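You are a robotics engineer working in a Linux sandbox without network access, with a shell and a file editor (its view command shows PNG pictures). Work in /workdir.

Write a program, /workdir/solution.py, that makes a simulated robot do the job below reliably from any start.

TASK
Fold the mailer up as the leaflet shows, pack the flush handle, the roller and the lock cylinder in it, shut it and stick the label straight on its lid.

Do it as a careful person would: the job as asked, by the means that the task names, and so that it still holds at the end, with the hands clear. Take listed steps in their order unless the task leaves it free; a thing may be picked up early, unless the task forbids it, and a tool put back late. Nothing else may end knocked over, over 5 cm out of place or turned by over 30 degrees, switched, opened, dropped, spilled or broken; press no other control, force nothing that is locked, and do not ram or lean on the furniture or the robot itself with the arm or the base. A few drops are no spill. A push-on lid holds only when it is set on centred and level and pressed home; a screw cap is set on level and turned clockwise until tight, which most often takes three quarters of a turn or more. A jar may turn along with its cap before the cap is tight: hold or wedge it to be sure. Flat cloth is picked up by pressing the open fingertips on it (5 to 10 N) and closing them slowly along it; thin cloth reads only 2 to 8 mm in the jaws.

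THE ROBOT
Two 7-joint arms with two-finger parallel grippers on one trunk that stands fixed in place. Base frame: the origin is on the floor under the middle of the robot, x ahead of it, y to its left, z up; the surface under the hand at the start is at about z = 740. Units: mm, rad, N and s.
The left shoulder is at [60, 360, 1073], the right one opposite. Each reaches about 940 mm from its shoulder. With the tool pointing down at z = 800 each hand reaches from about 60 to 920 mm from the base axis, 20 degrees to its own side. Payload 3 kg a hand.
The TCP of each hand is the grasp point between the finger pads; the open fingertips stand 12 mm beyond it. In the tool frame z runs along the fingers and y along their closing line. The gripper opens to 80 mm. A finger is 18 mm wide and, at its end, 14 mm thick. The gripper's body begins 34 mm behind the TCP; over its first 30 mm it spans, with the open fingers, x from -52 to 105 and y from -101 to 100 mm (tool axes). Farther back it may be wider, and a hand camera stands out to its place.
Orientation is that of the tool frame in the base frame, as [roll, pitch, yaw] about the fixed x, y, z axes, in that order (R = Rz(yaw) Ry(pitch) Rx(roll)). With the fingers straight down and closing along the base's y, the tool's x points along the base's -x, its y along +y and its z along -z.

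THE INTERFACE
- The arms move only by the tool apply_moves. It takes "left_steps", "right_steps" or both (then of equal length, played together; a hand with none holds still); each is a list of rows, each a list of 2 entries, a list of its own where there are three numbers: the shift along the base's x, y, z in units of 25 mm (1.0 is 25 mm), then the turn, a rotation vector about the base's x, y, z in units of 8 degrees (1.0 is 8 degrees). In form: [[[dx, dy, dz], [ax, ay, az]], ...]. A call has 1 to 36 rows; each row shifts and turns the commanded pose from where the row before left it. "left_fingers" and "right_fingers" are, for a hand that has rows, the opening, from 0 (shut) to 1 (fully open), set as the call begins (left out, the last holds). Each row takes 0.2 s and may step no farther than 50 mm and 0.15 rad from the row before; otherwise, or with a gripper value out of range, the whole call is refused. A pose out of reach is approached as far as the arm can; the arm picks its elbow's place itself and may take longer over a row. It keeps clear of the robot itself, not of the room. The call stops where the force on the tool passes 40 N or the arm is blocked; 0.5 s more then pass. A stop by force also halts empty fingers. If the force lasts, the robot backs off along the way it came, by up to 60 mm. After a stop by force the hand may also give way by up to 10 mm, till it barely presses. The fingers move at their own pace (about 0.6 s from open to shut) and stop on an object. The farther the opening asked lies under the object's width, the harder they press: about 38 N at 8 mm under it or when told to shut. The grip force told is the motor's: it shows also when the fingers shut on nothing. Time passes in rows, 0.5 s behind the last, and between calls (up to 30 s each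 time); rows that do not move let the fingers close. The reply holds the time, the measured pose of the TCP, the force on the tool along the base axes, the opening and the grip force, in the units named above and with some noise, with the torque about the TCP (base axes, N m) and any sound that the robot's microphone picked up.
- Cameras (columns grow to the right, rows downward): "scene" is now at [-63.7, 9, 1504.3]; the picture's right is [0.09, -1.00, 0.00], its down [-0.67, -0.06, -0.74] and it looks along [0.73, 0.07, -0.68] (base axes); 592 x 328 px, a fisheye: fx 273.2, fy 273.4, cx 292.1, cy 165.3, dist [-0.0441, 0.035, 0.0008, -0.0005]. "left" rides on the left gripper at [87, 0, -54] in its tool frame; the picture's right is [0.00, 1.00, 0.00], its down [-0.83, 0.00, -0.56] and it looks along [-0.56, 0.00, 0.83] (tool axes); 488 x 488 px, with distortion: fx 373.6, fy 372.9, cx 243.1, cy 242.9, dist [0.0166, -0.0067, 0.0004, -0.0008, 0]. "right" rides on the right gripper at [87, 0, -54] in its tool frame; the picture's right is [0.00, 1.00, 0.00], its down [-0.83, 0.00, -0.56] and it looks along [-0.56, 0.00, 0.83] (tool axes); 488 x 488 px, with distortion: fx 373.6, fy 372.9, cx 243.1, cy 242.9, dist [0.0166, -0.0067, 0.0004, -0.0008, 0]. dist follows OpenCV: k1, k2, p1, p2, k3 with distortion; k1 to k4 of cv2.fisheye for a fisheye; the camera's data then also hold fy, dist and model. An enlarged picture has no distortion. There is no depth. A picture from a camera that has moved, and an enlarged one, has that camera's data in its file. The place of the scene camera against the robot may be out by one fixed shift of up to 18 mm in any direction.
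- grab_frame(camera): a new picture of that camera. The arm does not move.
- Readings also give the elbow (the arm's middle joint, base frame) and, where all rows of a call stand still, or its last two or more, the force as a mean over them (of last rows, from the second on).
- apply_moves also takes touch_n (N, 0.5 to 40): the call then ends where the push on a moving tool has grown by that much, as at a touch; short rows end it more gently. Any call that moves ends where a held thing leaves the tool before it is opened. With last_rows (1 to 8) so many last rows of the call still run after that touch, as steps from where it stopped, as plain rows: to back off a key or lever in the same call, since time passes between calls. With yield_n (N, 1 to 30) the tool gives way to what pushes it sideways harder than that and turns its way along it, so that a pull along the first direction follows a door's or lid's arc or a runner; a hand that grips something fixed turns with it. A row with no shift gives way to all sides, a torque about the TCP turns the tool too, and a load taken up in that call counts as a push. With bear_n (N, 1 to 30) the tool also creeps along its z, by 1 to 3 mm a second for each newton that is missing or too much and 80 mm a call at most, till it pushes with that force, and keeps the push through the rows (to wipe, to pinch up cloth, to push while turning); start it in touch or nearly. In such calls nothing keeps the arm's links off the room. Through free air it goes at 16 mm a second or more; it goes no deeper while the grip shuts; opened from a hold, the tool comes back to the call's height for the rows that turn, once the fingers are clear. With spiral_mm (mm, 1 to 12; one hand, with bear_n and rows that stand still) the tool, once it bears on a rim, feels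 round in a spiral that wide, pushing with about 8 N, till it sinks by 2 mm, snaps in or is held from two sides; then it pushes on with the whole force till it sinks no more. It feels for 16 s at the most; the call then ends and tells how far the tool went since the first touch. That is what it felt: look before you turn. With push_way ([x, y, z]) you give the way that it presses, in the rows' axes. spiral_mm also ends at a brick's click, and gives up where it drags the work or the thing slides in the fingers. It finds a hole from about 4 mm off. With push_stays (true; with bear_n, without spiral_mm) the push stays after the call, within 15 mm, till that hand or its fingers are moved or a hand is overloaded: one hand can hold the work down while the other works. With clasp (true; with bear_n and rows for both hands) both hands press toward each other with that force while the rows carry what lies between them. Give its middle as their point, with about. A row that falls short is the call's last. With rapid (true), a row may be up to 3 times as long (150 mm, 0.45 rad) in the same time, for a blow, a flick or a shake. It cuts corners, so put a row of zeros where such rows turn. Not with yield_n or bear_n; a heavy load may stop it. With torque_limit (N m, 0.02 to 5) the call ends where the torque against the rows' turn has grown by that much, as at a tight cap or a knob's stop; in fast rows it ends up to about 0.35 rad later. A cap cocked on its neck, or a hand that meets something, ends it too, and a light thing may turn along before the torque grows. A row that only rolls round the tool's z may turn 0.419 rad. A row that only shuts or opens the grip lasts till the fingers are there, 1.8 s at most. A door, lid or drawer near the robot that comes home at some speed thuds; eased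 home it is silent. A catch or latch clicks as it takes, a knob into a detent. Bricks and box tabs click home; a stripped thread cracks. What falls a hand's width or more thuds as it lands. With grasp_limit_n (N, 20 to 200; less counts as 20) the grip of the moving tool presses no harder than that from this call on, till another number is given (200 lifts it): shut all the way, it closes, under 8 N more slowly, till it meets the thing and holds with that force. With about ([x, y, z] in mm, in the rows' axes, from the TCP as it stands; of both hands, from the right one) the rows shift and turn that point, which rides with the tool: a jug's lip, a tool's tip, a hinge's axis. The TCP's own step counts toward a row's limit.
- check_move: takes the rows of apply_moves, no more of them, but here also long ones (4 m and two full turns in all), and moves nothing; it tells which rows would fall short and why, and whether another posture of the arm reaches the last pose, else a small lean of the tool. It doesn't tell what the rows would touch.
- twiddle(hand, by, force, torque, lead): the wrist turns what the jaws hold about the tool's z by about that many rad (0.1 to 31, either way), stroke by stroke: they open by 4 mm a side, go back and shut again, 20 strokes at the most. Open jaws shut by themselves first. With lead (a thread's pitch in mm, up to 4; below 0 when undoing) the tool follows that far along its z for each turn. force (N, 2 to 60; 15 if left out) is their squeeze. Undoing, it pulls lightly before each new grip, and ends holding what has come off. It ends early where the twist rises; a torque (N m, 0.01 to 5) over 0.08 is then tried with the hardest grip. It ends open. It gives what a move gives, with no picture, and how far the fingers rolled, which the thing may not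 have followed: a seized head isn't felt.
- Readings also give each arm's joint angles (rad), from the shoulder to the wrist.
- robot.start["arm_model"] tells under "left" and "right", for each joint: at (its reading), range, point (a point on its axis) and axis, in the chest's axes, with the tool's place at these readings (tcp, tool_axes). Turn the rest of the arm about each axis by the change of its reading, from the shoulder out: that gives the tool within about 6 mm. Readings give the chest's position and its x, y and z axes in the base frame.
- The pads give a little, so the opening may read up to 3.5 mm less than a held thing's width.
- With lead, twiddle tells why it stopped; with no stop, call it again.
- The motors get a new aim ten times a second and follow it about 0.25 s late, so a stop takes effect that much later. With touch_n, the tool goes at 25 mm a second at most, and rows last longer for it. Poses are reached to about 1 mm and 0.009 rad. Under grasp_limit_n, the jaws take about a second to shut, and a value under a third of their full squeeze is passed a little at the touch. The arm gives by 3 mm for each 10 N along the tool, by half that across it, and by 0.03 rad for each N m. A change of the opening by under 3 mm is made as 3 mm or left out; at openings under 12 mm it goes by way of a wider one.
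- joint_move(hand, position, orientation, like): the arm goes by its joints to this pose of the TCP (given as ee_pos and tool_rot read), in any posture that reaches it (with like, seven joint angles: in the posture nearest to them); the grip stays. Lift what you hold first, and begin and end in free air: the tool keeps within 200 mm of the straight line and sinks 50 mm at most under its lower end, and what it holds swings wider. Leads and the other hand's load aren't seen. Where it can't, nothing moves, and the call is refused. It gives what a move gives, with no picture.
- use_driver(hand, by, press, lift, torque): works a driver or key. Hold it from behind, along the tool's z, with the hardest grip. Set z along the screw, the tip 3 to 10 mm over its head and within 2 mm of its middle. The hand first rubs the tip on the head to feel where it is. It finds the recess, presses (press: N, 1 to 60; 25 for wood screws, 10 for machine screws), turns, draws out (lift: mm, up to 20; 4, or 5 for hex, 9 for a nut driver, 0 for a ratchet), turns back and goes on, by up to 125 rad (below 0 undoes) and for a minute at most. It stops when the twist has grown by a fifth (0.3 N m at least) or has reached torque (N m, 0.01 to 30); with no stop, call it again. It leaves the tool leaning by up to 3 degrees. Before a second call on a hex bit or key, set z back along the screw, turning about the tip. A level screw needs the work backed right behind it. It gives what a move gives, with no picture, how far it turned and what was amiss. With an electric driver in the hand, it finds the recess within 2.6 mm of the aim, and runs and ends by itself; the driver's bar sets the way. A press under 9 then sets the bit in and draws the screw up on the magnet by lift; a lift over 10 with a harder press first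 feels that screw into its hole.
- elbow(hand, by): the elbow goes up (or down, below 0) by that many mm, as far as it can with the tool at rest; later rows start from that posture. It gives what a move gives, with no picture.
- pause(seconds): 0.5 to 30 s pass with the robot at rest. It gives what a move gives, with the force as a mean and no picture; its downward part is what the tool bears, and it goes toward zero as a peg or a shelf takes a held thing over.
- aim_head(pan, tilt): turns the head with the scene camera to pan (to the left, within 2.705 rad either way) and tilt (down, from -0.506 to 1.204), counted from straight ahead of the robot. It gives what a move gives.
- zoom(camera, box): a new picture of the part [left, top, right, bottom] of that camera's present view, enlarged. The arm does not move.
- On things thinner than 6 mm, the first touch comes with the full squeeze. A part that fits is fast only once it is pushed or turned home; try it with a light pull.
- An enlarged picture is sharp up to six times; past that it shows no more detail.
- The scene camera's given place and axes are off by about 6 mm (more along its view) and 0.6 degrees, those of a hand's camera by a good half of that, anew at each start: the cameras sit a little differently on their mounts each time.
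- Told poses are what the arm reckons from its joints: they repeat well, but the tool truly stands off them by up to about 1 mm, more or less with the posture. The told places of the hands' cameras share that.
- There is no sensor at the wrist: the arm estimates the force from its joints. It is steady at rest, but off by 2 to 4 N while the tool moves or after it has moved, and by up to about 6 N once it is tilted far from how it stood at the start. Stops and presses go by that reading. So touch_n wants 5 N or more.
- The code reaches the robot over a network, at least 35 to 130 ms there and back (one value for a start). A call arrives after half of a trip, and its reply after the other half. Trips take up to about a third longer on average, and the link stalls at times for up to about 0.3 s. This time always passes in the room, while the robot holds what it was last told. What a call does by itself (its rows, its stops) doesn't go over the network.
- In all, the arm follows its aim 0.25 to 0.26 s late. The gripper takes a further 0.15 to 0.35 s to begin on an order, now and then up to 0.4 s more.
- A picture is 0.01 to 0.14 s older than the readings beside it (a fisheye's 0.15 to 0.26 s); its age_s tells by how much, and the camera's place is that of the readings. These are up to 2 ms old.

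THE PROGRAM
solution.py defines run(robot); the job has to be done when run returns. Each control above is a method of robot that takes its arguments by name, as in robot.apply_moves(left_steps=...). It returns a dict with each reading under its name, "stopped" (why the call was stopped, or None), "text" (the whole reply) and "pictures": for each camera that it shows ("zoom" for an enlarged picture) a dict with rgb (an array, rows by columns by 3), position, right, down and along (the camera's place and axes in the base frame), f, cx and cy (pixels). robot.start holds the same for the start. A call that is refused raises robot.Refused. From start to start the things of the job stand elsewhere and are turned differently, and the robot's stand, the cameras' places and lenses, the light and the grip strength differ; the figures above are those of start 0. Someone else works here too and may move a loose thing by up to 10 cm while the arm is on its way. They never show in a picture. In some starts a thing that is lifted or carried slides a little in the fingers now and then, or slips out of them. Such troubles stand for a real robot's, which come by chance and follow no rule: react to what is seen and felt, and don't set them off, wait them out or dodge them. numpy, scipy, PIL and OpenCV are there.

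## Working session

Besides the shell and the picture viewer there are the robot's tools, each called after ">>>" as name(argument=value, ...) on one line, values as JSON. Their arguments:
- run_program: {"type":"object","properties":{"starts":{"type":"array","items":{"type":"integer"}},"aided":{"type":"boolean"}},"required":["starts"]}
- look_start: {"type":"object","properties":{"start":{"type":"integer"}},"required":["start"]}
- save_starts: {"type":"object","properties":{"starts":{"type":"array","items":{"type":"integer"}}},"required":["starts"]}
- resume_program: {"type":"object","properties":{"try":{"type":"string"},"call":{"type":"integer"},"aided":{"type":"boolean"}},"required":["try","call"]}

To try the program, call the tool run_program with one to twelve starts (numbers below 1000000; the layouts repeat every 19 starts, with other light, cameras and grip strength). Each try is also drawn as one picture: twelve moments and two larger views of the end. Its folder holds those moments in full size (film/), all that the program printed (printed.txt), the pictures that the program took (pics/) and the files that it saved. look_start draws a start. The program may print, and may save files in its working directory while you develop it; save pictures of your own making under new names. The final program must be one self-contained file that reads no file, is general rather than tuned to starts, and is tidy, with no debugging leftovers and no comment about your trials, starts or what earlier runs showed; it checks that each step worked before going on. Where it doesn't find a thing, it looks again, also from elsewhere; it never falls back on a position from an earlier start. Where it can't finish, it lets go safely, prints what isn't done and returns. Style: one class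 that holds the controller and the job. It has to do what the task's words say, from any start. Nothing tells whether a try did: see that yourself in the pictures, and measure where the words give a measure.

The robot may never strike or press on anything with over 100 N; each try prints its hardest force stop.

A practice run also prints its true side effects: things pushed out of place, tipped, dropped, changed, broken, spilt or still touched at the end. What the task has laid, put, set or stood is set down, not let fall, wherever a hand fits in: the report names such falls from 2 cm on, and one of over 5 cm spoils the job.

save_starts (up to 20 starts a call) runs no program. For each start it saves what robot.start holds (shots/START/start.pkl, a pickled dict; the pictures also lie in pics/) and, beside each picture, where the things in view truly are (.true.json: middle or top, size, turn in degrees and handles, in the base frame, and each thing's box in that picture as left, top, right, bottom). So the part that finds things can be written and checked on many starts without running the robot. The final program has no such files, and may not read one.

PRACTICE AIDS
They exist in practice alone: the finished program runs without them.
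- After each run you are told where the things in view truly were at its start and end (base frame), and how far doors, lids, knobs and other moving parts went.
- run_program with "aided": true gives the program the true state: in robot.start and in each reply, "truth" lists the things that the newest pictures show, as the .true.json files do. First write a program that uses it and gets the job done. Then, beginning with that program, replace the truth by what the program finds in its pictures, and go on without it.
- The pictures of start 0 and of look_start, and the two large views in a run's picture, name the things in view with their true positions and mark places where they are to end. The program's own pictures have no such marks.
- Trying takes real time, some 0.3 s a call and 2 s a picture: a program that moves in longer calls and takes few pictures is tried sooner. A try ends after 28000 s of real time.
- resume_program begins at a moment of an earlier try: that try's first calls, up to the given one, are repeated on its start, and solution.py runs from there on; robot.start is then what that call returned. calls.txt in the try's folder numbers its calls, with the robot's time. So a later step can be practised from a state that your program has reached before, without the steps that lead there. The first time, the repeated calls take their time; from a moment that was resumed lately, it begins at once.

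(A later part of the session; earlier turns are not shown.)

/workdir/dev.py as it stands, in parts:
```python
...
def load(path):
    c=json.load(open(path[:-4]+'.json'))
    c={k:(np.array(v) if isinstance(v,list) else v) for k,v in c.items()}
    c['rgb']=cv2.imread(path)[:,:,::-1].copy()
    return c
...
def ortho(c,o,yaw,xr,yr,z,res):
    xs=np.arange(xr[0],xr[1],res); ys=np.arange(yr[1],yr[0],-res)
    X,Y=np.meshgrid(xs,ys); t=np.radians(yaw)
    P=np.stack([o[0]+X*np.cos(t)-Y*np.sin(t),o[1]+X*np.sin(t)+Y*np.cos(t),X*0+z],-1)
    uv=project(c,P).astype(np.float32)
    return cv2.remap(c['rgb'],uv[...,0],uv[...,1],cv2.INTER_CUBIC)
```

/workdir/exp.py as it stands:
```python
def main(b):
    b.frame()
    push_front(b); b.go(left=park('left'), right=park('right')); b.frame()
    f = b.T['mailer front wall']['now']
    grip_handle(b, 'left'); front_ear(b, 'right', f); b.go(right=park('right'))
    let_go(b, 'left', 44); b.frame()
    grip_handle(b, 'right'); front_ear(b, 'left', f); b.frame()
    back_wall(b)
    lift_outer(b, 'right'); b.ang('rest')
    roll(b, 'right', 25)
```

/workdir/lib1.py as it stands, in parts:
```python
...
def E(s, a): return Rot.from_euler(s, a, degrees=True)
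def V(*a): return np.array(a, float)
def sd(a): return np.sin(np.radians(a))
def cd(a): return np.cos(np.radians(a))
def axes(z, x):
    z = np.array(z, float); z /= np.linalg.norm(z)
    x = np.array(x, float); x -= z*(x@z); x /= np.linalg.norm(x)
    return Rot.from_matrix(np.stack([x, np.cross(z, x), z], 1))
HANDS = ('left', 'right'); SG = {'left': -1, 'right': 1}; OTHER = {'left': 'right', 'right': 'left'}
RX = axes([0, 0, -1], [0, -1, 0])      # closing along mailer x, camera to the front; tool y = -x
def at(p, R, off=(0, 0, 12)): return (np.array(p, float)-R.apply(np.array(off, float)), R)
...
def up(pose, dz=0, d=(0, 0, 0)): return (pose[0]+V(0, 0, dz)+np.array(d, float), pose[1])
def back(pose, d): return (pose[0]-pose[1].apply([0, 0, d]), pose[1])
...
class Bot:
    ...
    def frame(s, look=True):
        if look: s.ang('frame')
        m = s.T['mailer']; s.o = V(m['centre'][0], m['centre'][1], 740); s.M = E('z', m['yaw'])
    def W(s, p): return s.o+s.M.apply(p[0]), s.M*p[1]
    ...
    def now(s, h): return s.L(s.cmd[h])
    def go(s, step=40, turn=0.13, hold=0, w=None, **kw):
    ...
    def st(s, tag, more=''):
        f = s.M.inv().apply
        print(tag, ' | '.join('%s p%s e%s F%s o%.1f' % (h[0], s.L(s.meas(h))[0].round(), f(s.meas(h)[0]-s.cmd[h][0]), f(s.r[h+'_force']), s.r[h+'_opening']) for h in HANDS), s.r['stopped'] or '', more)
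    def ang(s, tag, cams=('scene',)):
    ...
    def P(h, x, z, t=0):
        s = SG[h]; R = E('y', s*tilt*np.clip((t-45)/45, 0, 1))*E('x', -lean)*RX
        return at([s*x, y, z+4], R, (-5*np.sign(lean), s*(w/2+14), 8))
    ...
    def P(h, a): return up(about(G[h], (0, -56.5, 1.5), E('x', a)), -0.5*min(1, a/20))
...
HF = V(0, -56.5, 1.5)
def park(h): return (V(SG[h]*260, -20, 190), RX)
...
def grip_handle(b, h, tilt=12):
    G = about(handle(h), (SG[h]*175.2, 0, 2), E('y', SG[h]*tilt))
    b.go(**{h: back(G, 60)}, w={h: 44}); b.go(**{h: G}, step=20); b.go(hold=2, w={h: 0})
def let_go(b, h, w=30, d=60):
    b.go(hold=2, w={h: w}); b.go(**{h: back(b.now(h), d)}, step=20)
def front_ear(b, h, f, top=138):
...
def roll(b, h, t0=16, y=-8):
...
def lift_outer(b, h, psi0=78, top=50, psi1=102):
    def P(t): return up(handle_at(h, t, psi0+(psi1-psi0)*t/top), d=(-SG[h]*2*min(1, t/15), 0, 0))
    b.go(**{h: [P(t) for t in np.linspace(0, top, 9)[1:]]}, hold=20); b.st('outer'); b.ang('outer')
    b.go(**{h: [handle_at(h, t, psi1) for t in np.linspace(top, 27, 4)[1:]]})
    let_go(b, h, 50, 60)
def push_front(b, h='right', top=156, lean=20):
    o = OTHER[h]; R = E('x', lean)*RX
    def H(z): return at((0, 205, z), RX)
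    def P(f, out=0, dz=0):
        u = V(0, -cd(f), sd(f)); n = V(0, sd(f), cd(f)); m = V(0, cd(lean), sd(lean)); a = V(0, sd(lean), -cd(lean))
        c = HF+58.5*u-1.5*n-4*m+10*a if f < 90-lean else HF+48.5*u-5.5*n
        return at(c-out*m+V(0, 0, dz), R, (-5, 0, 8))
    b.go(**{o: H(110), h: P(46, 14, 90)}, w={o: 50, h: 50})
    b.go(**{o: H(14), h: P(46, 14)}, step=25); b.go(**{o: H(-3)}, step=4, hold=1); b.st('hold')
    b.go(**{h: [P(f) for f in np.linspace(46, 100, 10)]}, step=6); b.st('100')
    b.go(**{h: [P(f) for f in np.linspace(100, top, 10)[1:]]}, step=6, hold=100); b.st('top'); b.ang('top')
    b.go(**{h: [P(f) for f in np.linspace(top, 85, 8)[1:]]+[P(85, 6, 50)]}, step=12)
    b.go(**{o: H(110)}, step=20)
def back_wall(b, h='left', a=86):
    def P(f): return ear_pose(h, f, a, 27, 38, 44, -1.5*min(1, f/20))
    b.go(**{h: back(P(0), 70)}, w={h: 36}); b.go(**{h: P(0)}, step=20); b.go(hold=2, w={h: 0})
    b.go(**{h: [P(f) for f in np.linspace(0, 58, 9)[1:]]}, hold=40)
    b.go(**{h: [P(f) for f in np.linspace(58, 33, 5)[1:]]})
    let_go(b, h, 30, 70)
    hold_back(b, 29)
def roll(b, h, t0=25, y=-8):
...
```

>>> resume_program(try="runs/040_start10", call=36, aided=true)

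```text
start 10: the program ran to its end; ended at 87 s after 7 calls; force stops 1, the hardest at 40 N; side effects: sp box lid is still touched; sp box front is still touched; picture: runs/045_start10/film.png
truly, at the start (base frame, mm): mailer middle [531.0, -124.0, 741.0], turned -86.0 degrees; flush handle middle [750.0, 133.0, 748.0], turned 94.0 degrees; mailer inside top [535.0, -124.0, 743.0], turned -86.0 degrees; roller middle [375.0, 151.0, 748.0], turned 123.0 degrees; lock cylinder middle [467.0, 181.0, 747.0], turned -46.0 degrees; label middle [656.0, -441.0, 815.0], turned -95.0 degrees; mailer right outer wall middle [541.0, -262.0, 741.0], turned to -0.0 degrees (shut 90.0, open 0.0); mailer right front ear middle [456.0, -259.0, 741.0], turned to -0.0 degrees (shut 90.0, open 0.0); mailer right wall top middle [543.0, -295.0, 741.0], turned to 0.0 degrees (shut 90.0, open 0.0); mailer front wall middle [446.0, -130.0, 741.0], turned to 0.0 degrees (shut 90.0, open 0.0); mailer right inner wall middle [545.0, -327.0, 741.0], turned to 0.0 degrees (shut 90.0, open 0.0); mailer right back ear middle [625.0, -248.0, 741.0], turned to 0.0 degrees (shut 90.0, open 0.0); mailer back wall middle [617.0, -118.0, 741.0], turned to -0.0 degrees (shut 90.0, open 0.0); mailer right lid wing middle [710.0, -231.0, 741.0], turned to 0.0 degrees (shut 90.0, open 0.0); mailer lid middle [701.0, -113.0, 741.0], turned to -0.0 degrees (shut 90.0, open 0.0); mailer left front ear middle [438.0, 0.0, 741.0], turned to -0.0 degrees (shut 90.0, open 0.0)
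truly, at the end (base frame, mm): mailer middle [535.0, -66.0, 756.0], turned -90.0 degrees; flush handle middle [750.0, 133.0, 748.0], turned 94.0 degrees; roller middle [372.0, 156.0, 748.0], turned 122.0 degrees; lock cylinder middle [467.0, 181.0, 747.0], turned -46.0 degrees; label middle [656.0, -441.0, 815.0], turned -95.0 degrees; mailer front wall middle [467.0, -66.0, 792.0], turned to 57.2 degrees (shut 90.0, open 0.0); mailer lid middle [704.0, -66.0, 742.0], turned to 4.7 degrees (shut 90.0, open 0.0); mailer back wall middle [620.0, -66.0, 744.0], turned to 4.5 degrees (shut 90.0, open 0.0); mailer tuck flap middle [785.0, -67.0, 742.0], turned to 0.7 degrees (shut 90.0, open 0.0); mailer left lid wing middle [705.0, 52.0, 742.0], turned to 0.4 degrees (shut 90.0, open 0.0); mailer right lid wing middle [705.0, -185.0, 742.0], turned to 0.4 degrees (shut 90.0, open 0.0); mailer left back ear middle [621.0, 40.0, 769.0], turned to 86.9 degrees (shut 90.0, open 0.0); mailer left front ear middle [468.0, 64.0, 791.0], turned to 0.1 degrees (shut 90.0, open 0.0); mailer right front ear middle [468.0, -196.0, 791.0], turned to 0.7 degrees (shut 90.0, open 0.0); mailer left outer wall middle [535.0, 72.0, 756.0], turned to -0.3 degrees (shut 90.0, open 0.0); mailer right outer wall middle [534.0, -204.0, 756.0], turned to -0.3 degrees (shut 90.0, open 0.0)
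truly, parts that move: mailer right outer wall turns from 90 (shut) to 0 (open) degrees: -0 at the start, -4.5 to 1.5 on the way, -0.3 at the end; mailer right front ear turns from 90 (shut) to 0 (open) degrees: -0 at the start, -0 to 0.7 on the way, 0.7 at the end; mailer right wall top turns from 90 (shut) to 0 (open) degrees: 0 at the start, 0 to 6.5 on the way, 4.7 at the end; mailer front wall turns from 90 (shut) to 0 (open) degrees: 0 at the start, 0 to 58.9 on the way, 57.2 at the end; mailer right inner wall turns from 90 (shut) to 0 (open) degrees: 0 at the start, 0 to 88.6 on the way, 81.6 at the end; mailer right back ear turns from 90 (shut) to 0 (open) degrees: 0 at the start, 0 to 146.2 on the way, 86.6 at the end; mailer back wall turns from 90 (shut) to 0 (open) degrees: -0 at the start, -0 to 7.6 on the way, 4.5 at the end; mailer right lid wing turns from 90 (shut) to 0 (open) degrees: 0 at the start, 0 to 0.4 on the way, 0.4 at the end
  [1] frame: Lbe=87 Rbe=87 Rinner=82 Linner=82 Rtop=5 Ltop=4 
hold l p[  0. 206.  15.] e[0.4 0.7 6. ] F[ 0.5 -2.8  8.4] o49.9 | r p[   0. -119.   33.] e[0.4 0.3 0.1] F[ 0.3  0.8 -0.6] o49.6  
100 l p[ -0. 208.  15.] e[-0.2  2.6  6.3] F[1.1 5.6 7.8] o49.6 | r p[  0. -63.  57.] e[ 0.2 -1.8  0.7] F[  0.4 -10.6   1.8] o49.6  
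call 6 l p[ -0. 207.  16.] e[-0.3  2.4  6.6] F[-1.7 -0.5  0.3] o49.6 | r p[  1. -31.  44.] e[ 0.6 -9.1 11.5] F[ 1.7  2.  -1. ] o49.6 stopped in row 8 (left hand): the force on the tool passed its limit at 40 N (the readings are from after the stop); the commanded pose is now the measured one 
ABORT
  [7] end: front=57 lid=5 back=4 Lbe=87 Rbe=87 @[ 1. 48. 16.] yaw+0.0 tilt9
```

```bash
cd /workdir; python3 - <<'EOF'
s=open('lib1.py').read()
s=s.replace("def push_front(b, h='right', top=156, lean=20):","def push_front(b, h='right', top=158, lean=0):")
s=s.replace("    def H(z): return at((0, 205, z), RX)\n    def P(f, out=0, dz=0):\n        u = V(0, -cd(f), sd(f)); n","    def H(z, y=285): return at((0, y, z), RX)\n    def P(f, out=0, dz=0):\n        u = V(0, -cd(f), sd(f)); n")
s=s.replace("b.go(**{o: H(110), h: P(46, 14, 90)}, w={o: 50, h: 50})","b.go(**{o: H(110, 294), h: P(46, 14, 90)}, w={o: 50, h: 50})")
s=s.replace("b.go(**{o: H(14), h: P(46, 14)}, step=25); b.go(**{o: H(-3)}, step=4, hold=1); b.st('hold')","b.go(**{o: H(14, 294), h: P(46, 14)}, step=25); b.go(**{o: [H(0.3, 294), H(0.3, 283)]}, step=4, hold=1); b.st('hold')")
s=s.replace("b.go(**{h: [P(f) for f in np.linspace(46, 100, 10)]}, step=6); b.st('100')","b.go(**{h: [P(f) for f in np.linspace(46, 70, 5)]}, step=6, hold=2); b.st('70'); b.ang('70'); b.go(**{h: [P(f) for f in np.linspace(76, 100, 5)]}, step=6, hold=2); b.st('100'); b.ang('100')")
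s=s.replace("b.go(**{o: H(110)}, step=20)","b.go(**{o: [H(3, 290), H(110, 290)]}, step=20)")
open('lib1.py','w').write(s)
EOF
cat lib1.py exp.py > solution.py
```

```text
(no output)
```

>>> resume_program(try="runs/040_start10", call=36, aided=true)

```text
start 10: the program ran to its end; ended at 78 s after 3 calls; force stops 0; side effects: none; picture: runs/046_start10/film.png
truly, at the start (base frame, mm): mailer middle [531.0, -124.0, 741.0], turned -86.0 degrees; flush handle middle [750.0, 133.0, 748.0], turned 94.0 degrees; mailer inside top [535.0, -124.0, 743.0], turned -86.0 degrees; roller middle [375.0, 151.0, 748.0], turned 123.0 degrees; lock cylinder middle [467.0, 181.0, 747.0], turned -46.0 degrees; label middle [656.0, -441.0, 815.0], turned -95.0 degrees; mailer right outer wall middle [541.0, -262.0, 741.0], turned to -0.0 degrees (shut 90.0, open 0.0); mailer right front ear middle [456.0, -259.0, 741.0], turned to -0.0 degrees (shut 90.0, open 0.0); mailer right wall top middle [543.0, -295.0, 741.0], turned to 0.0 degrees (shut 90.0, open 0.0); mailer front wall middle [446.0, -130.0, 741.0], turned to 0.0 degrees (shut 90.0, open 0.0); mailer right inner wall middle [545.0, -327.0, 741.0], turned to 0.0 degrees (shut 90.0, open 0.0); mailer right back ear middle [625.0, -248.0, 741.0], turned to 0.0 degrees (shut 90.0, open 0.0); mailer back wall middle [617.0, -118.0, 741.0], turned to -0.0 degrees (shut 90.0, open 0.0); mailer right lid wing middle [710.0, -231.0, 741.0], turned to 0.0 degrees (shut 90.0, open 0.0); mailer lid middle [701.0, -113.0, 741.0], turned to -0.0 degrees (shut 90.0, open 0.0); mailer left front ear middle [438.0, 0.0, 741.0], turned to -0.0 degrees (shut 90.0, open 0.0)
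truly, at the end (base frame, mm): mailer middle [487.0, -65.0, 742.0], turned -90.0 degrees; flush handle middle [750.0, 133.0, 748.0], turned 94.0 degrees; mailer inside top [491.0, -65.0, 743.0], turned -90.0 degrees; roller middle [372.0, 156.0, 748.0], turned 122.0 degrees; lock cylinder middle [467.0, 181.0, 747.0], turned -46.0 degrees; label middle [656.0, -441.0, 815.0], turned -95.0 degrees; mailer front wall middle [411.0, -66.0, 763.0], turned to 46.6 degrees (shut 90.0, open 0.0); mailer tuck flap middle [739.0, -65.0, 742.0], turned to 0.0 degrees (shut 90.0, open 0.0); mailer lid middle [658.0, -65.0, 742.0], turned to 0.1 degrees (shut 90.0, open 0.0); mailer right front ear middle [412.0, -195.0, 762.0], turned to 0.7 degrees (shut 90.0, open 0.0); mailer left front ear middle [411.0, 64.0, 762.0], turned to 0.1 degrees (shut 90.0, open 0.0); mailer left lid wing middle [658.0, 54.0, 742.0], turned to 0.0 degrees (shut 90.0, open 0.0); mailer right lid wing middle [659.0, -184.0, 742.0], turned to 0.1 degrees (shut 90.0, open 0.0); mailer back wall middle [574.0, -65.0, 741.0], turned to -0.0 degrees (shut 90.0, open 0.0); mailer left back ear middle [572.0, 41.0, 766.0], turned to 87.1 degrees (shut 90.0, open 0.0); mailer right outer wall middle [488.0, -203.0, 742.0], turned to 0.1 degrees (shut 90.0, open 0.0)
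truly, parts that move: mailer right outer wall turns from 90 (shut) to 0 (open) degrees: -0 at the start, -0 to 0.1 on the way, 0.1 at the end; mailer right front ear turns from 90 (shut) to 0 (open) degrees: -0 at the start, -0 to 0.7 on the way, 0.7 at the end; mailer right wall top turns from 90 (shut) to 0 (open) degrees: 0 at the start, 0 to 4.7 on the way, 4.7 at the end; mailer front wall turns from 90 (shut) to 0 (open) degrees: 0 at the start, 0 to 46.6 on the way, 46.6 at the end; mailer right inner wall turns from 90 (shut) to 0 (open) degrees: 0 at the start, 0 to 81.6 on the way, 81.6 at the end; mailer right back ear turns from 90 (shut) to 0 (open) degrees: 0 at the start, 0 to 86.8 on the way, 86.8 at the end; mailer back wall turns from 90 (shut) to 0 (open) degrees: -0 at the start, -0 to -0 on the way, -0 at the end; mailer right lid wing turns from 90 (shut) to 0 (open) degrees: 0 at the start, 0 to 0.1 on the way, 0.1 at the end
  [1] frame: Lbe=87 Rbe=87 Rinner=82 Linner=82 Rtop=5 Ltop=4 
call 2 l p[-20. 266. 122.] e[-20.3 -27.8  -0.2] F[-1.1 -0.3  0.5] o49.6 | r p[   1. -121.  131.] e[0.6 0.5 0.4] F[-0.3  0.   0. ] o49.6  left hand out of reach, approached as far as the arm can: row 7 (row 7: the arm is stretched; short by 34.0 mm and 0.052 rad)
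ABORT
  [3] end: front=47 Lbe=87 @[0. 0. 2.] yaw+0.0 tilt0
```

```bash
cd /workdir; sed -i "s/push_front(b);/push_front(b, 'left');/" exp.py; cat lib1.py exp.py > solution.py
```

```text
(no output)
```

>>> resume_program(try="runs/040_start10", call=36, aided=true)

```text
start 10: the program ran to its end; ended at 78 s after 3 calls; force stops 0; side effects: none; picture: runs/047_start10/film.png
truly, at the start (base frame, mm): mailer middle [531.0, -124.0, 741.0], turned -86.0 degrees; flush handle middle [750.0, 133.0, 748.0], turned 94.0 degrees; mailer inside top [535.0, -124.0, 743.0], turned -86.0 degrees; roller middle [375.0, 151.0, 748.0], turned 123.0 degrees; lock cylinder middle [467.0, 181.0, 747.0], turned -46.0 degrees; label middle [656.0, -441.0, 815.0], turned -95.0 degrees; mailer right outer wall middle [541.0, -262.0, 741.0], turned to -0.0 degrees (shut 90.0, open 0.0); mailer right front ear middle [456.0, -259.0, 741.0], turned to -0.0 degrees (shut 90.0, open 0.0); mailer right wall top middle [543.0, -295.0, 741.0], turned to 0.0 degrees (shut 90.0, open 0.0); mailer front wall middle [446.0, -130.0, 741.0], turned to 0.0 degrees (shut 90.0, open 0.0); mailer right inner wall middle [545.0, -327.0, 741.0], turned to 0.0 degrees (shut 90.0, open 0.0); mailer right back ear middle [625.0, -248.0, 741.0], turned to 0.0 degrees (shut 90.0, open 0.0); mailer back wall middle [617.0, -118.0, 741.0], turned to -0.0 degrees (shut 90.0, open 0.0); mailer right lid wing middle [710.0, -231.0, 741.0], turned to 0.0 degrees (shut 90.0, open 0.0); mailer lid middle [701.0, -113.0, 741.0], turned to -0.0 degrees (shut 90.0, open 0.0); mailer left front ear middle [438.0, 0.0, 741.0], turned to -0.0 degrees (shut 90.0, open 0.0)
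truly, at the end (base frame, mm): mailer middle [487.0, -65.0, 742.0], turned -90.0 degrees; mailer inside top [491.0, -65.0, 743.0], turned -90.0 degrees; roller middle [372.0, 156.0, 748.0], turned 122.0 degrees; lock cylinder middle [467.0, 181.0, 747.0], turned -46.0 degrees; mailer left front ear middle [411.0, 64.0, 762.0], turned to 0.1 degrees (shut 90.0, open 0.0); mailer right lid wing middle [659.0, -184.0, 742.0], turned to 0.1 degrees (shut 90.0, open 0.0); mailer left inner wall middle [487.0, 111.0, 771.0], turned to 81.6 degrees (shut 90.0, open 0.0); mailer front wall middle [411.0, -66.0, 763.0], turned to 46.6 degrees (shut 90.0, open 0.0); mailer left outer wall middle [487.0, 73.0, 742.0], turned to 0.0 degrees (shut 90.0, open 0.0); mailer lid middle [658.0, -65.0, 742.0], turned to 0.1 degrees (shut 90.0, open 0.0); mailer tuck flap middle [739.0, -65.0, 742.0], turned to 0.0 degrees (shut 90.0, open 0.0); mailer left back ear middle [572.0, 41.0, 766.0], turned to 87.1 degrees (shut 90.0, open 0.0); mailer right back ear middle [572.0, -171.0, 766.0], turned to 86.8 degrees (shut 90.0, open 0.0); mailer left wall top middle [487.0, 105.0, 742.0], turned to 3.9 degrees (shut 90.0, open 0.0); mailer back wall middle [574.0, -65.0, 741.0], turned to -0.0 degrees (shut 90.0, open 0.0); mailer left lid wing middle [658.0, 54.0, 742.0], turned to 0.0 degrees (shut 90.0, open 0.0)
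truly, parts that move: mailer right outer wall turns from 90 (shut) to 0 (open) degrees: -0 at the start, -0 to 0.1 on the way, 0.1 at the end; mailer right front ear turns from 90 (shut) to 0 (open) degrees: -0 at the start, -0 to 0.7 on the way, 0.7 at the end; mailer right wall top turns from 90 (shut) to 0 (open) degrees: 0 at the start, 0 to 4.7 on the way, 4.7 at the end; mailer front wall turns from 90 (shut) to 0 (open) degrees: 0 at the start, 0 to 46.6 on the way, 46.6 at the end; mailer right inner wall turns from 90 (shut) to 0 (open) degrees: 0 at the start, 0 to 81.6 on the way, 81.6 at the end; mailer right back ear turns from 90 (shut) to 0 (open) degrees: 0 at the start, 0 to 86.8 on the way, 86.8 at the end; mailer back wall turns from 90 (shut) to 0 (open) degrees: -0 at the start, -0 to -0 on the way, -0 at the end; mailer right lid wing turns from 90 (shut) to 0 (open) degrees: 0 at the start, 0 to 0.1 on the way, 0.1 at the end
  [1] frame: Lbe=87 Rbe=87 Rinner=82 Linner=82 Rtop=5 Ltop=4 
call 2 l p[-79. -24. 127.] e[-78.7  96.8  -3.6] F[-1.1  0.7 -0.8] o49.6 | r p[ 69. 201. 123.] e[ 69.1 -93.3   1.3] F[-0.8 -0.4  1.5] o49.6  left hand out of reach, approached as far as the arm can: row 4 (row 4: the arm would meet the other arm; short by 17.0 mm and 0.035 rad)
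ABORT
  [3] end: Linner=82 front=47 Lbe=87 Rbe=87 Ltop=4 @[0. 0. 2.] yaw+0.0 tilt0
```

```bash
cd /workdir; python3 - <<'EOF'
s=open('lib1.py').read()
s=s.replace("b.go(**{o: H(110, 294), h: P(46, 14, 90)}, w={o: 50, h: 50})","b.go(**{o: [up(H(110, 200), d=(SG[o]*180, 0, 0)), H(110, 294), H(110, 294)], h: [up(P(46, 14, 90), d=(SG[h]*200, 0, 0))]*2+[P(46, 14, 90)]}, w={o: 50, h: 50})")
s=s.replace("b.go(**{o: [H(3, 290), H(110, 290)]}, step=20)","b.go(**{o: [H(3, 290), H(110, 290)], h: [up(b.now(h), 50), park(h)]}, step=20)")
open('lib1.py','w').write(s)
EOF
cat lib1.py exp.py > solution.py
```

```text
(no output)
```

>>> resume_program(try="runs/040_start10", call=36, aided=true)

```text
start 10: the program ran to its end; ended at 80 s after 3 calls; force stops 0; side effects: none; picture: runs/048_start10/film.png
truly, at the start (base frame, mm): mailer middle [531.0, -124.0, 741.0], turned -86.0 degrees; flush handle middle [750.0, 133.0, 748.0], turned 94.0 degrees; mailer inside top [535.0, -124.0, 743.0], turned -86.0 degrees; roller middle [375.0, 151.0, 748.0], turned 123.0 degrees; lock cylinder middle [467.0, 181.0, 747.0], turned -46.0 degrees; label middle [656.0, -441.0, 815.0], turned -95.0 degrees; mailer right outer wall middle [541.0, -262.0, 741.0], turned to -0.0 degrees (shut 90.0, open 0.0); mailer right front ear middle [456.0, -259.0, 741.0], turned to -0.0 degrees (shut 90.0, open 0.0); mailer right wall top middle [543.0, -295.0, 741.0], turned to 0.0 degrees (shut 90.0, open 0.0); mailer front wall middle [446.0, -130.0, 741.0], turned to 0.0 degrees (shut 90.0, open 0.0); mailer right inner wall middle [545.0, -327.0, 741.0], turned to 0.0 degrees (shut 90.0, open 0.0); mailer right back ear middle [625.0, -248.0, 741.0], turned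 to 0.0 degrees (shut 90.0, open 0.0); mailer back wall middle [617.0, -118.0, 741.0], turned to -0.0 degrees (shut 90.0, open 0.0); mailer right lid wing middle [710.0, -231.0, 741.0], turned to 0.0 degrees (shut 90.0, open 0.0); mailer lid middle [701.0, -113.0, 741.0], turned to -0.0 degrees (shut 90.0, open 0.0); mailer left front ear middle [438.0, 0.0, 741.0], turned to -0.0 degrees (shut 90.0, open 0.0)
truly, at the end (base frame, mm): mailer middle [487.0, -65.0, 742.0], turned -90.0 degrees; mailer inside top [491.0, -65.0, 743.0], turned -90.0 degrees; roller middle [372.0, 156.0, 748.0], turned 122.0 degrees; lock cylinder middle [467.0, 181.0, 747.0], turned -46.0 degrees; label middle [656.0, -441.0, 815.0], turned -95.0 degrees; mailer left front ear middle [411.0, 64.0, 762.0], turned to 0.1 degrees (shut 90.0, open 0.0); mailer tuck flap middle [739.0, -65.0, 742.0], turned to 0.0 degrees (shut 90.0, open 0.0); mailer front wall middle [411.0, -66.0, 763.0], turned to 46.6 degrees (shut 90.0, open 0.0); mailer lid middle [658.0, -65.0, 742.0], turned to 0.1 degrees (shut 90.0, open 0.0); mailer left inner wall middle [487.0, 111.0, 771.0], turned to 81.6 degrees (shut 90.0, open 0.0); mailer left outer wall middle [487.0, 73.0, 742.0], turned to 0.0 degrees (shut 90.0, open 0.0); leaflet middle [937.0, -186.0, 873.0], turned -91.0 degrees; mailer left wall top middle [487.0, 105.0, 742.0], turned to 3.9 degrees (shut 90.0, open 0.0); mailer right lid wing middle [659.0, -184.0, 742.0], turned to 0.1 degrees (shut 90.0, open 0.0); mailer left lid wing middle [658.0, 54.0, 742.0], turned to 0.0 degrees (shut 90.0, open 0.0); mailer left back ear middle [572.0, 41.0, 766.0], turned to 87.1 degrees (shut 90.0, open 0.0)
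truly, parts that move: mailer right outer wall turns from 90 (shut) to 0 (open) degrees: -0 at the start, -0 to 0.1 on the way, 0.1 at the end; mailer right front ear turns from 90 (shut) to 0 (open) degrees: -0 at the start, -0 to 0.7 on the way, 0.7 at the end; mailer right wall top turns from 90 (shut) to 0 (open) degrees: 0 at the start, 0 to 4.7 on the way, 4.7 at the end; mailer front wall turns from 90 (shut) to 0 (open) degrees: 0 at the start, 0 to 46.6 on the way, 46.6 at the end; mailer right inner wall turns from 90 (shut) to 0 (open) degrees: 0 at the start, 0 to 81.6 on the way, 81.6 at the end; mailer right back ear turns from 90 (shut) to 0 (open) degrees: 0 at the start, 0 to 86.8 on the way, 86.8 at the end; mailer back wall turns from 90 (shut) to 0 (open) degrees: -0 at the start, -0 to -0 on the way, -0 at the end; mailer right lid wing turns from 90 (shut) to 0 (open) degrees: 0 at the start, 0 to 0.1 on the way, 0.1 at the end
  [1] frame: Lbe=87 Rbe=87 Rinner=82 Linner=82 Rtop=5 Ltop=4 
call 2 l p[ -83. -122.  130.] e[-83.3  -0.4  -0.3] F[-1.4  0.1 -2.2] o49.6 | r p[  0. 295. 122.] e[ 0.4  0.8 -0.3] F[ 0.5  0.2 -0.6] o49.6  left hand out of reach, approached as far as the arm can: row 16 (row 16: the arm would meet the other arm; short by 40.0 mm and 0.0 rad)
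ABORT
  [3] end: front=47 Linner=82 Ltop=4 Lbe=87 @[0. 0. 2.] yaw+0.0 tilt0
```

```bash
cd /workdir; cat dev.py; python3 - <<'EOF'
import json,glob
for i in range(19):
    T={}
    for f in glob.glob(f'shots/{i}/pics/*.true.json'):
        d=json.load(open(f))
        for t in (d if isinstance(d,list) else d.get('things',d)): T[t['name']]=t
    if i==0: print(T['leaflet'], [n for n in T if not n.startswith('mailer')])
    g=lambda n:(T[n]['centre'][:2]+[T[n].get('yaw')]) if n in T else None
    print(i,'mailer',g('mailer'),'leaf',g('leaflet'),'label',g('label'))
EOF
```

```text
import numpy as np, cv2, json
def load(path):
    c=json.load(open(path[:-4]+'.json'))
    c={k:(np.array(v) if isinstance(v,list) else v) for k,v in c.items()}
    c['rgb']=cv2.imread(path)[:,:,::-1].copy()
    return c
def project(c,P):
    d=np.asarray(P,float)-c['position']
    x=d@c['right']; y=d@c['down']; z=d@c['along']
    a=x/z; b=y/z
    m=c.get('model')
    if m=='fisheye':
        r=np.hypot(a,b)+1e-12; t=np.arctan(r); k=c['dist']
        s=t*(1+k[0]*t**2+k[1]*t**4+k[2]*t**6+k[3]*t**8)/r
        a=a*s;b=b*s
    elif m=='radial':
        k1,k2,p1,p2,k3=c['dist']; r2=a*a+b*b; s=1+k1*r2+k2*r2**2+k3*r2**3
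        a,b=a*s+2*p1*a*b+p2*(r2+2*a*a), b*s+p1*(r2+2*b*b)+2*p2*a*b
    return np.stack([c['f']*a+c['cx'],c.get('fy',c['f'])*b+c['cy']],-1)
def ortho(c,o,yaw,xr,yr,z,res):
    xs=np.arange(xr[0],xr[1],res); ys=np.arange(yr[1],yr[0],-res)
    X,Y=np.meshgrid(xs,ys); t=np.radians(yaw)
    P=np.stack([o[0]+X*np.cos(t)-Y*np.sin(t),o[1]+X*np.sin(t)+Y*np.cos(t),X*0+z],-1)
    uv=project(c,P).astype(np.float32)
    return cv2.remap(c['rgb'],uv[...,0],uv[...,1],cv2.INTER_CUBIC)Traceback (most recent call last):
  File "<stdin>", line 7, in <module>
KeyError: 'leaflet'
```

```bash
cd /workdir; python3 - <<'EOF'
import json,glob,cv2,numpy as np
from dev import *
tiles=[]
for i in range(19):
    T={}
    for f in glob.glob(f'shots/{i}/pics/*.true.json'):
        d=json.load(open(f))
        for t in (d if isinstance(d,list) else d.get('things',d)): T[t['name']]=t
    g=lambda n:(T[n]['centre'][:2]+[T[n].get('yaw')]) if n in T else None
    print(i,'mailer',g('mailer'),'leaf',g('leaflet'),'label',g('label'))
    c=load(glob.glob(f'shots/{i}/pics/*scene.png')[0])
    im=ortho(c,(0,0),-90,(-600,700),(100,1100),740,4)[:,:,::-1].copy()
    for x in range(200,1100,200): cv2.line(im,(0,(1100-x)//4),(8,(1100-x)//4),(0,0,255),2)
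    cv2.line(im,(150,0),(150,250),(0,0,255),1); cv2.line(im,(0,175),(325,175),(0,0,255),1)
    cv2.putText(im,str(i),(10,20),0,0.7,(0,255,255),2); tiles.append(im)
tiles.append(tiles[0]*0)
cv2.imwrite('v/a.png',np.vstack([np.hstack(tiles[r*5:r*5+5]) for r in range(4)]))
EOF
```

```text
0 mailer [426.0, -71.0, -112.0] leaf None label [359.0, -407.0, -96.0]
1 mailer [396.0, -66.0, -52.0] leaf None label [480.0, -371.0, -82.0]
2 mailer [442.0, -182.0, -80.0] leaf None label [644.0, -455.0, -88.0]
3 mailer [476.0, -72.0, 133.0] leaf None label [354.0, -407.0, -86.0]
4 mailer [330.0, -131.0, -94.0] leaf None label [499.0, -428.0, -59.0]
5 mailer [345.0, -52.0, -109.0] leaf [832.0, 63.0, -87.0] label [473.0, -422.0, -61.0]
6 mailer [402.0, -124.0, -78.0] leaf None label [478.0, -473.0, -118.0]
7 mailer [569.0, 109.0, 162.0] leaf None label [602.0, -318.0, -97.0]
8 mailer [393.0, -132.0, -101.0] leaf None label [609.0, -498.0, -80.0]
9 mailer [395.0, -151.0, -77.0] leaf None label [399.0, -534.0, -117.0]
10 mailer [531.0, -124.0, -86.0] leaf None label [656.0, -441.0, -95.0]
11 mailer [307.0, -61.0, -88.0] leaf None label [414.0, -530.0, -71.0]
12 mailer [455.0, 38.0, 170.0] leaf [805.0, -50.0, -90.0] label [429.0, -385.0, -90.0]
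13 mailer [434.0, 32.0, -126.0] leaf [807.0, -132.0, -99.0] label [405.0, -416.0, -93.0]
14 mailer [374.0, -122.0, -94.0] leaf None label [406.0, -482.0, -69.0]
15 mailer [536.0, -101.0, -111.0] leaf None label [575.0, -399.0, -109.0]
16 mailer [335.0, -154.0, -103.0] leaf None label [405.0, -501.0, -73.0]
17 mailer [392.0, -113.0, -82.0] leaf None label [481.0, -429.0, -72.0]
18 mailer [516.0, -83.0, -71.0] leaf None label [619.0, -436.0, -55.0]
```

View /workdir/v/a.png

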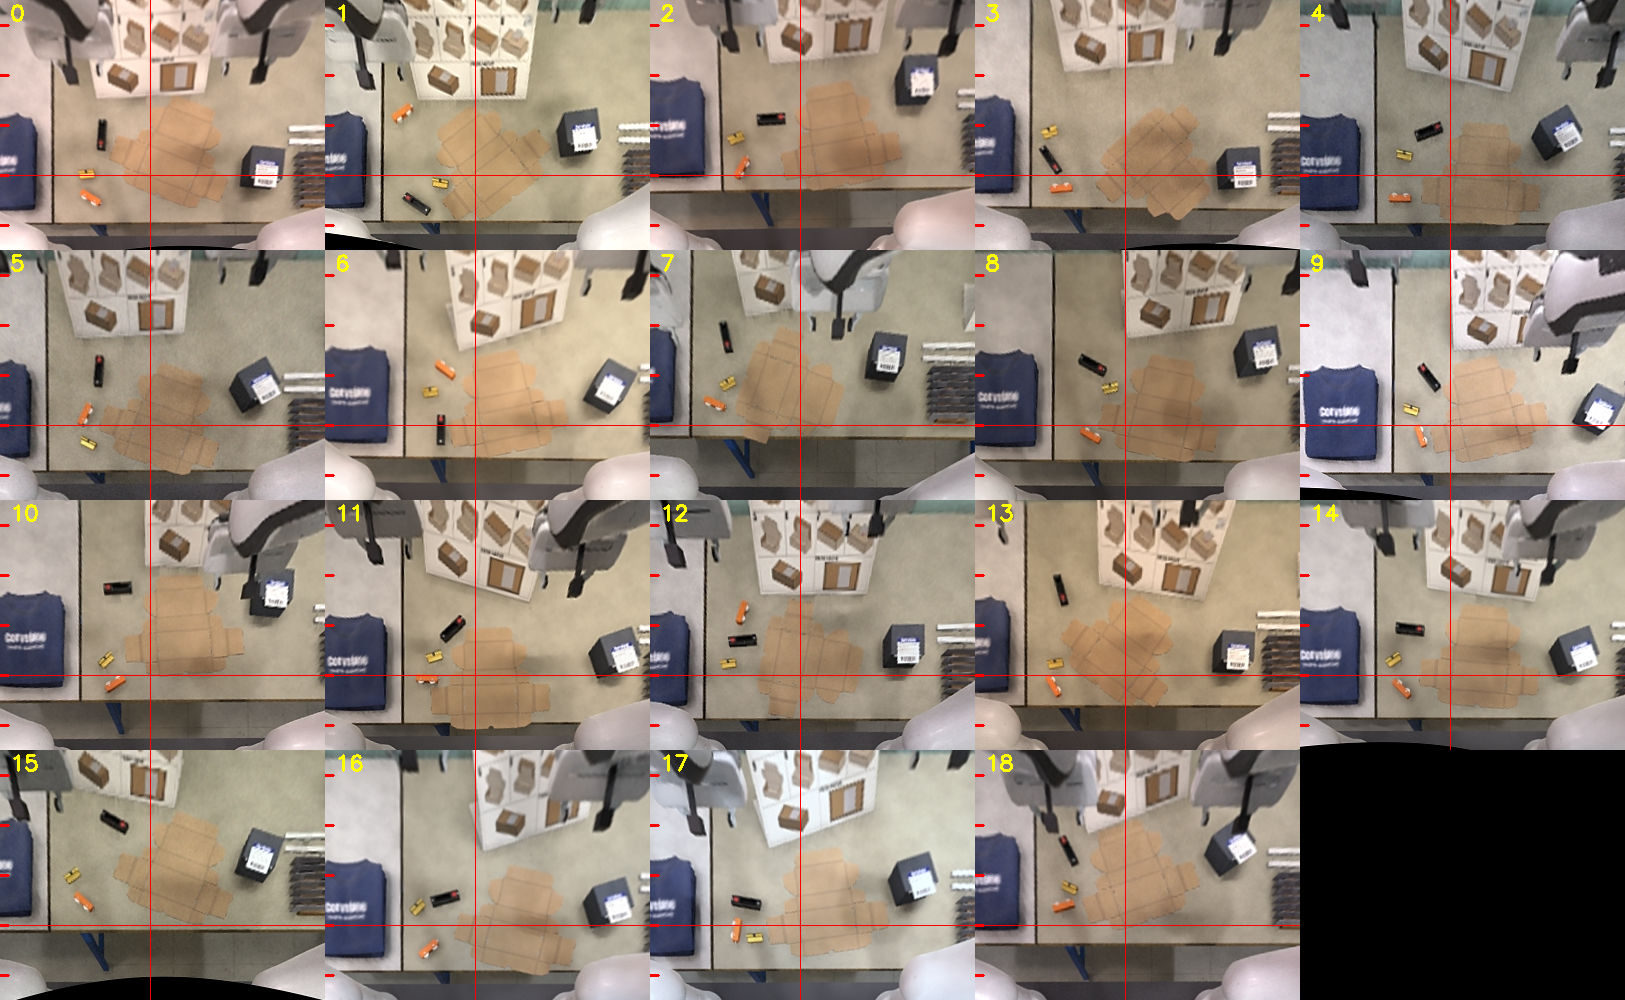

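```bash
cd /workdir; cat >> lib1.py <<'EOF'
def chk(b, **paths):
    import re
    args = {}
    n = max(len(q) for q in paths.values())
    for h, q in paths.items():
        c = b.cmd[h]; rows = []
        for p in list(q)+[q[-1]]*(n-len(q)):
            p = b.W(p); rows.append([((p[0]-c[0])/25).tolist(), (np.degrees((p[1]*c[1].inv()).as_rotvec())/8).tolist()]); c = p
        args[h+'_steps'] = rows
    r = b.robot.check_move(**args)
    out = []
    for h in HANDS:
        t = r.get(h+' hand would fall short')
        if t:
            m = re.search(r'row (\d+): (.*?); short by ([\d.]+)', str(t))
            out.append(h[0]+(':%s %s %s' % (m[1], m[2].replace('the arm ', '').replace('would meet the ', '')[:14], m[3]) if m else str(t)[:80]))
    return ' '.join(out) or 'ok'
def RY(h, cam=1): return axes([0, 0, -1], [-SG[h]*cam, 0, 0])   # closing along y, camera inward
EOF
cat > exp.py <<'EOF'
def main(b):
    b.frame(); b.go(left=park('left'), right=park('right'))
    b.M = E('z', -90)
    for h in HANDS:
      o = OTHER[h]
      for lp, ls, lf in ((0, 0, 0), (25, 0, 0), (25, 25, 0), (35, 25, 10), (25, 35, 10)):
        res = []
        for x, y in ((345, 30), (345, -150), (500, 30), (500, -150)):
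            b.o = V(x, y, 740)
            Rp = E('y', SG[h]*lp)*RY(h); Rs = E('x', lf)*E('y', SG[o]*ls)*RY(o)
            res.append(chk(b, **{h: [at((SG[h]*200, -125, 100), Rp)]*2+[at((0, -125, 100), Rp), at((0, -125, 30), Rp), at((0, -70, 48), Rp), at((0, -28, 26), Rp)],
                     o: [at((SG[o]*150, 250, 100), Rs), at((0, 295, 100), Rs), at((0, 295, 0), Rs)]}))
        print(h, lp, ls, lf, res)
EOF
cat lib1.py exp.py > solution.py
```

```text
(no output)
```

>>> resume_program(try="runs/040_start10", call=36, aided=true)

```text
start 10: the program ran to its end; ended at 80 s after 42 calls; force stops 0; side effects: none; picture: runs/049_start10/film.png
truly, at the start (base frame, mm): mailer middle [531.0, -124.0, 741.0], turned -86.0 degrees; flush handle middle [750.0, 133.0, 748.0], turned 94.0 degrees; mailer inside top [535.0, -124.0, 743.0], turned -86.0 degrees; roller middle [375.0, 151.0, 748.0], turned 123.0 degrees; lock cylinder middle [467.0, 181.0, 747.0], turned -46.0 degrees; label middle [656.0, -441.0, 815.0], turned -95.0 degrees; mailer right outer wall middle [541.0, -262.0, 741.0], turned to -0.0 degrees (shut 90.0, open 0.0); mailer right front ear middle [456.0, -259.0, 741.0], turned to -0.0 degrees (shut 90.0, open 0.0); mailer right wall top middle [543.0, -295.0, 741.0], turned to 0.0 degrees (shut 90.0, open 0.0); mailer front wall middle [446.0, -130.0, 741.0], turned to 0.0 degrees (shut 90.0, open 0.0); mailer right inner wall middle [545.0, -327.0, 741.0], turned to 0.0 degrees (shut 90.0, open 0.0); mailer right back ear middle [625.0, -248.0, 741.0], turned to 0.0 degrees (shut 90.0, open 0.0); mailer back wall middle [617.0, -118.0, 741.0], turned to -0.0 degrees (shut 90.0, open 0.0); mailer right lid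 wing middle [710.0, -231.0, 741.0], turned to 0.0 degrees (shut 90.0, open 0.0); mailer lid middle [701.0, -113.0, 741.0], turned to -0.0 degrees (shut 90.0, open 0.0); mailer left front ear middle [438.0, 0.0, 741.0], turned to -0.0 degrees (shut 90.0, open 0.0)
truly, at the end (base frame, mm): mailer middle [487.0, -65.0, 742.0], turned -90.0 degrees; flush handle middle [750.0, 133.0, 748.0], turned 94.0 degrees; mailer inside top [491.0, -65.0, 743.0], turned -90.0 degrees; roller middle [372.0, 156.0, 748.0], turned 122.0 degrees; lock cylinder middle [467.0, 181.0, 747.0], turned -46.0 degrees; label middle [656.0, -441.0, 815.0], turned -95.0 degrees; mailer left inner wall middle [487.0, 111.0, 771.0], turned to 81.6 degrees (shut 90.0, open 0.0); mailer right inner wall middle [488.0, -241.0, 771.0], turned to 81.6 degrees (shut 90.0, open 0.0); mailer left wall top middle [487.0, 105.0, 742.0], turned to 3.9 degrees (shut 90.0, open 0.0); mailer right wall top middle [488.0, -236.0, 742.0], turned to 4.7 degrees (shut 90.0, open 0.0); mailer right front ear middle [412.0, -195.0, 762.0], turned to 0.7 degrees (shut 90.0, open 0.0); mailer left front ear middle [411.0, 64.0, 762.0], turned to 0.1 degrees (shut 90.0, open 0.0); mailer left outer wall middle [487.0, 73.0, 742.0], turned to 0.0 degrees (shut 90.0, open 0.0); mailer right outer wall middle [488.0, -203.0, 742.0], turned to 0.1 degrees (shut 90.0, open 0.0); mailer left back ear middle [572.0, 41.0, 766.0], turned to 87.1 degrees (shut 90.0, open 0.0); mailer right back ear middle [572.0, -171.0, 766.0], turned to 86.8 degrees (shut 90.0, open 0.0)
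truly, parts that move: mailer right outer wall turns from 90 (shut) to 0 (open) degrees: -0 at the start, -0 to 0.1 on the way, 0.1 at the end; mailer right front ear turns from 90 (shut) to 0 (open) degrees: -0 at the start, -0 to 0.7 on the way, 0.7 at the end; mailer right wall top turns from 90 (shut) to 0 (open) degrees: 0 at the start, 0 to 4.7 on the way, 4.7 at the end; mailer front wall turns from 90 (shut) to 0 (open) degrees: 0 at the start, 0 to 0 on the way, 0 at the end; mailer right inner wall turns from 90 (shut) to 0 (open) degrees: 0 at the start, 0 to 81.6 on the way, 81.6 at the end; mailer right back ear turns from 90 (shut) to 0 (open) degrees: 0 at the start, 0 to 86.8 on the way, 86.8 at the end; mailer back wall turns from 90 (shut) to 0 (open) degrees: -0 at the start, -0 to -0 on the way, -0 at the end; mailer right lid wing turns from 90 (shut) to 0 (open) degrees: 0 at the start, 0 to 0.1 on the way, 0.1 at the end
  [1] frame: Lbe=87 Rbe=87 Rinner=82 Linner=82 Rtop=5 Ltop=4 
left 0 0 0 ['l:1 joint 4 at its 63.0 r:3 other arm 9.0', 'l:3 other arm 98.0 r:3 other arm 39.0', 'r:2 is stretched 37.0', 'l:3 other arm 155.0']
left 25 0 0 ['l:1 joint 4 at its 78.0', 'l:3 joint 1, 7 at  153.0', 'r:2 is stretched 37.0', 'l:3 other arm 58.0']
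left 25 25 0 ['l:1 joint 4 at its 78.0', 'ok', 'ok', 'l:3 other arm 36.0']
left 35 25 10 ['l:1 joint 4 at its 78.0', 'l:3 other arm 130.0', 'ok', 'l:3 other arm 112.0']
left 25 35 10 ['l:1 joint 4 at its 78.0', 'l:3 other arm 123.0', 'ok', 'l:3 other arm 59.0']
right 0 0 0 ['r:1 joint 1, 4 at  47.0', 'r:1 joint 2, 4 at  103.0', 'l:3 is stretched 38.0 r:5 other arm 48.0', 'l:2 joint 7 at its 115.0']
right 25 0 0 ['r:1 joint 4 at its 87.0', 'r:1 joint 4 at its 80.0', 'l:3 is stretched 38.0', 'l:2 joint 7 at its 115.0']
right 25 25 0 ['r:1 joint 4 at its 87.0', 'r:1 joint 4 at its 80.0', 'ok', 'l:2 is stretched 57.0']
right 35 25 10 ['r:1 joint 4 at its 88.0', 'r:1 joint 4 at its 65.0', 'ok', 'l:2 is stretched 22.0']
right 25 35 10 ['r:1 joint 4 at its 87.0', 'r:1 joint 4 at its 80.0', 'ok', 'l:2 is stretched 9.0']
```

```bash
cd /workdir
cat >> lib1.py <<'EOF'
def fear_pose(h, f, a, t, s_, beta, dz=0):
    s = SG[h]; u = V(0, -cd(f), sd(f)); n = V(0, sd(f), cd(f)); e = cd(a)*V(s, 0, 0)+sd(a)*n
    return (HF+V(s*104.8, 0, dz)+t*u+s_*e, axes(-(cd(beta)*u+sd(beta)*e), -sd(beta)*u+cd(beta)*e))
def crank(b, h, f0, top=153, A=-85):
    def P(f, a): return fear_pose(h, f, a, 38, 36, 30, -1 if f > f0+5 else 0)
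    b.go(**{h: back(P(f0, 0), 70)}, w={h: 36}); b.go(**{h: P(f0, 0)}, step=20); b.go(hold=2, w={h: 0}); b.st('ear')
    b.go(**{h: [P(f, 0) for f in np.linspace(f0, 92, 4)[1:]]+[P(92+18*k, A*k) for k in np.linspace(0, 1, 12)[1:]]}, hold=2); b.st('rev'); b.ang('rev')
    b.go(**{h: [P(f, A) for f in np.linspace(110, top, 8)[1:]]}, hold=80); b.st('top'); b.ang('top')
    b.go(**{h: [P(f, A) for f in np.linspace(top, 110, 8)[1:]]+[P(92+18*k, A*k) for k in np.linspace(1, 0, 12)[1:]]+[P(88, a) for a in (8, 16, 24, 16, 8, 0)]}, hold=2)
    let_go(b, h, 30, 70)
EOF
cat > exp.py <<'EOF'
def main(b):
    b.frame()
    grip_handle(b, 'left'); crank(b, 'right', 74); b.ang('rest')
    f = b.T['mailer front wall']['now']
    front_ear(b, 'right', f); b.go(right=park('right'))
    let_go(b, 'left', 44); b.frame()
    grip_handle(b, 'right'); front_ear(b, 'left', f); b.frame()
    back_wall(b)
    lift_outer(b, 'right'); b.ang('rest')
    roll(b, 'right', 25)
EOF
cat lib1.py exp.py > solution.py
```

```text
(no output)
```

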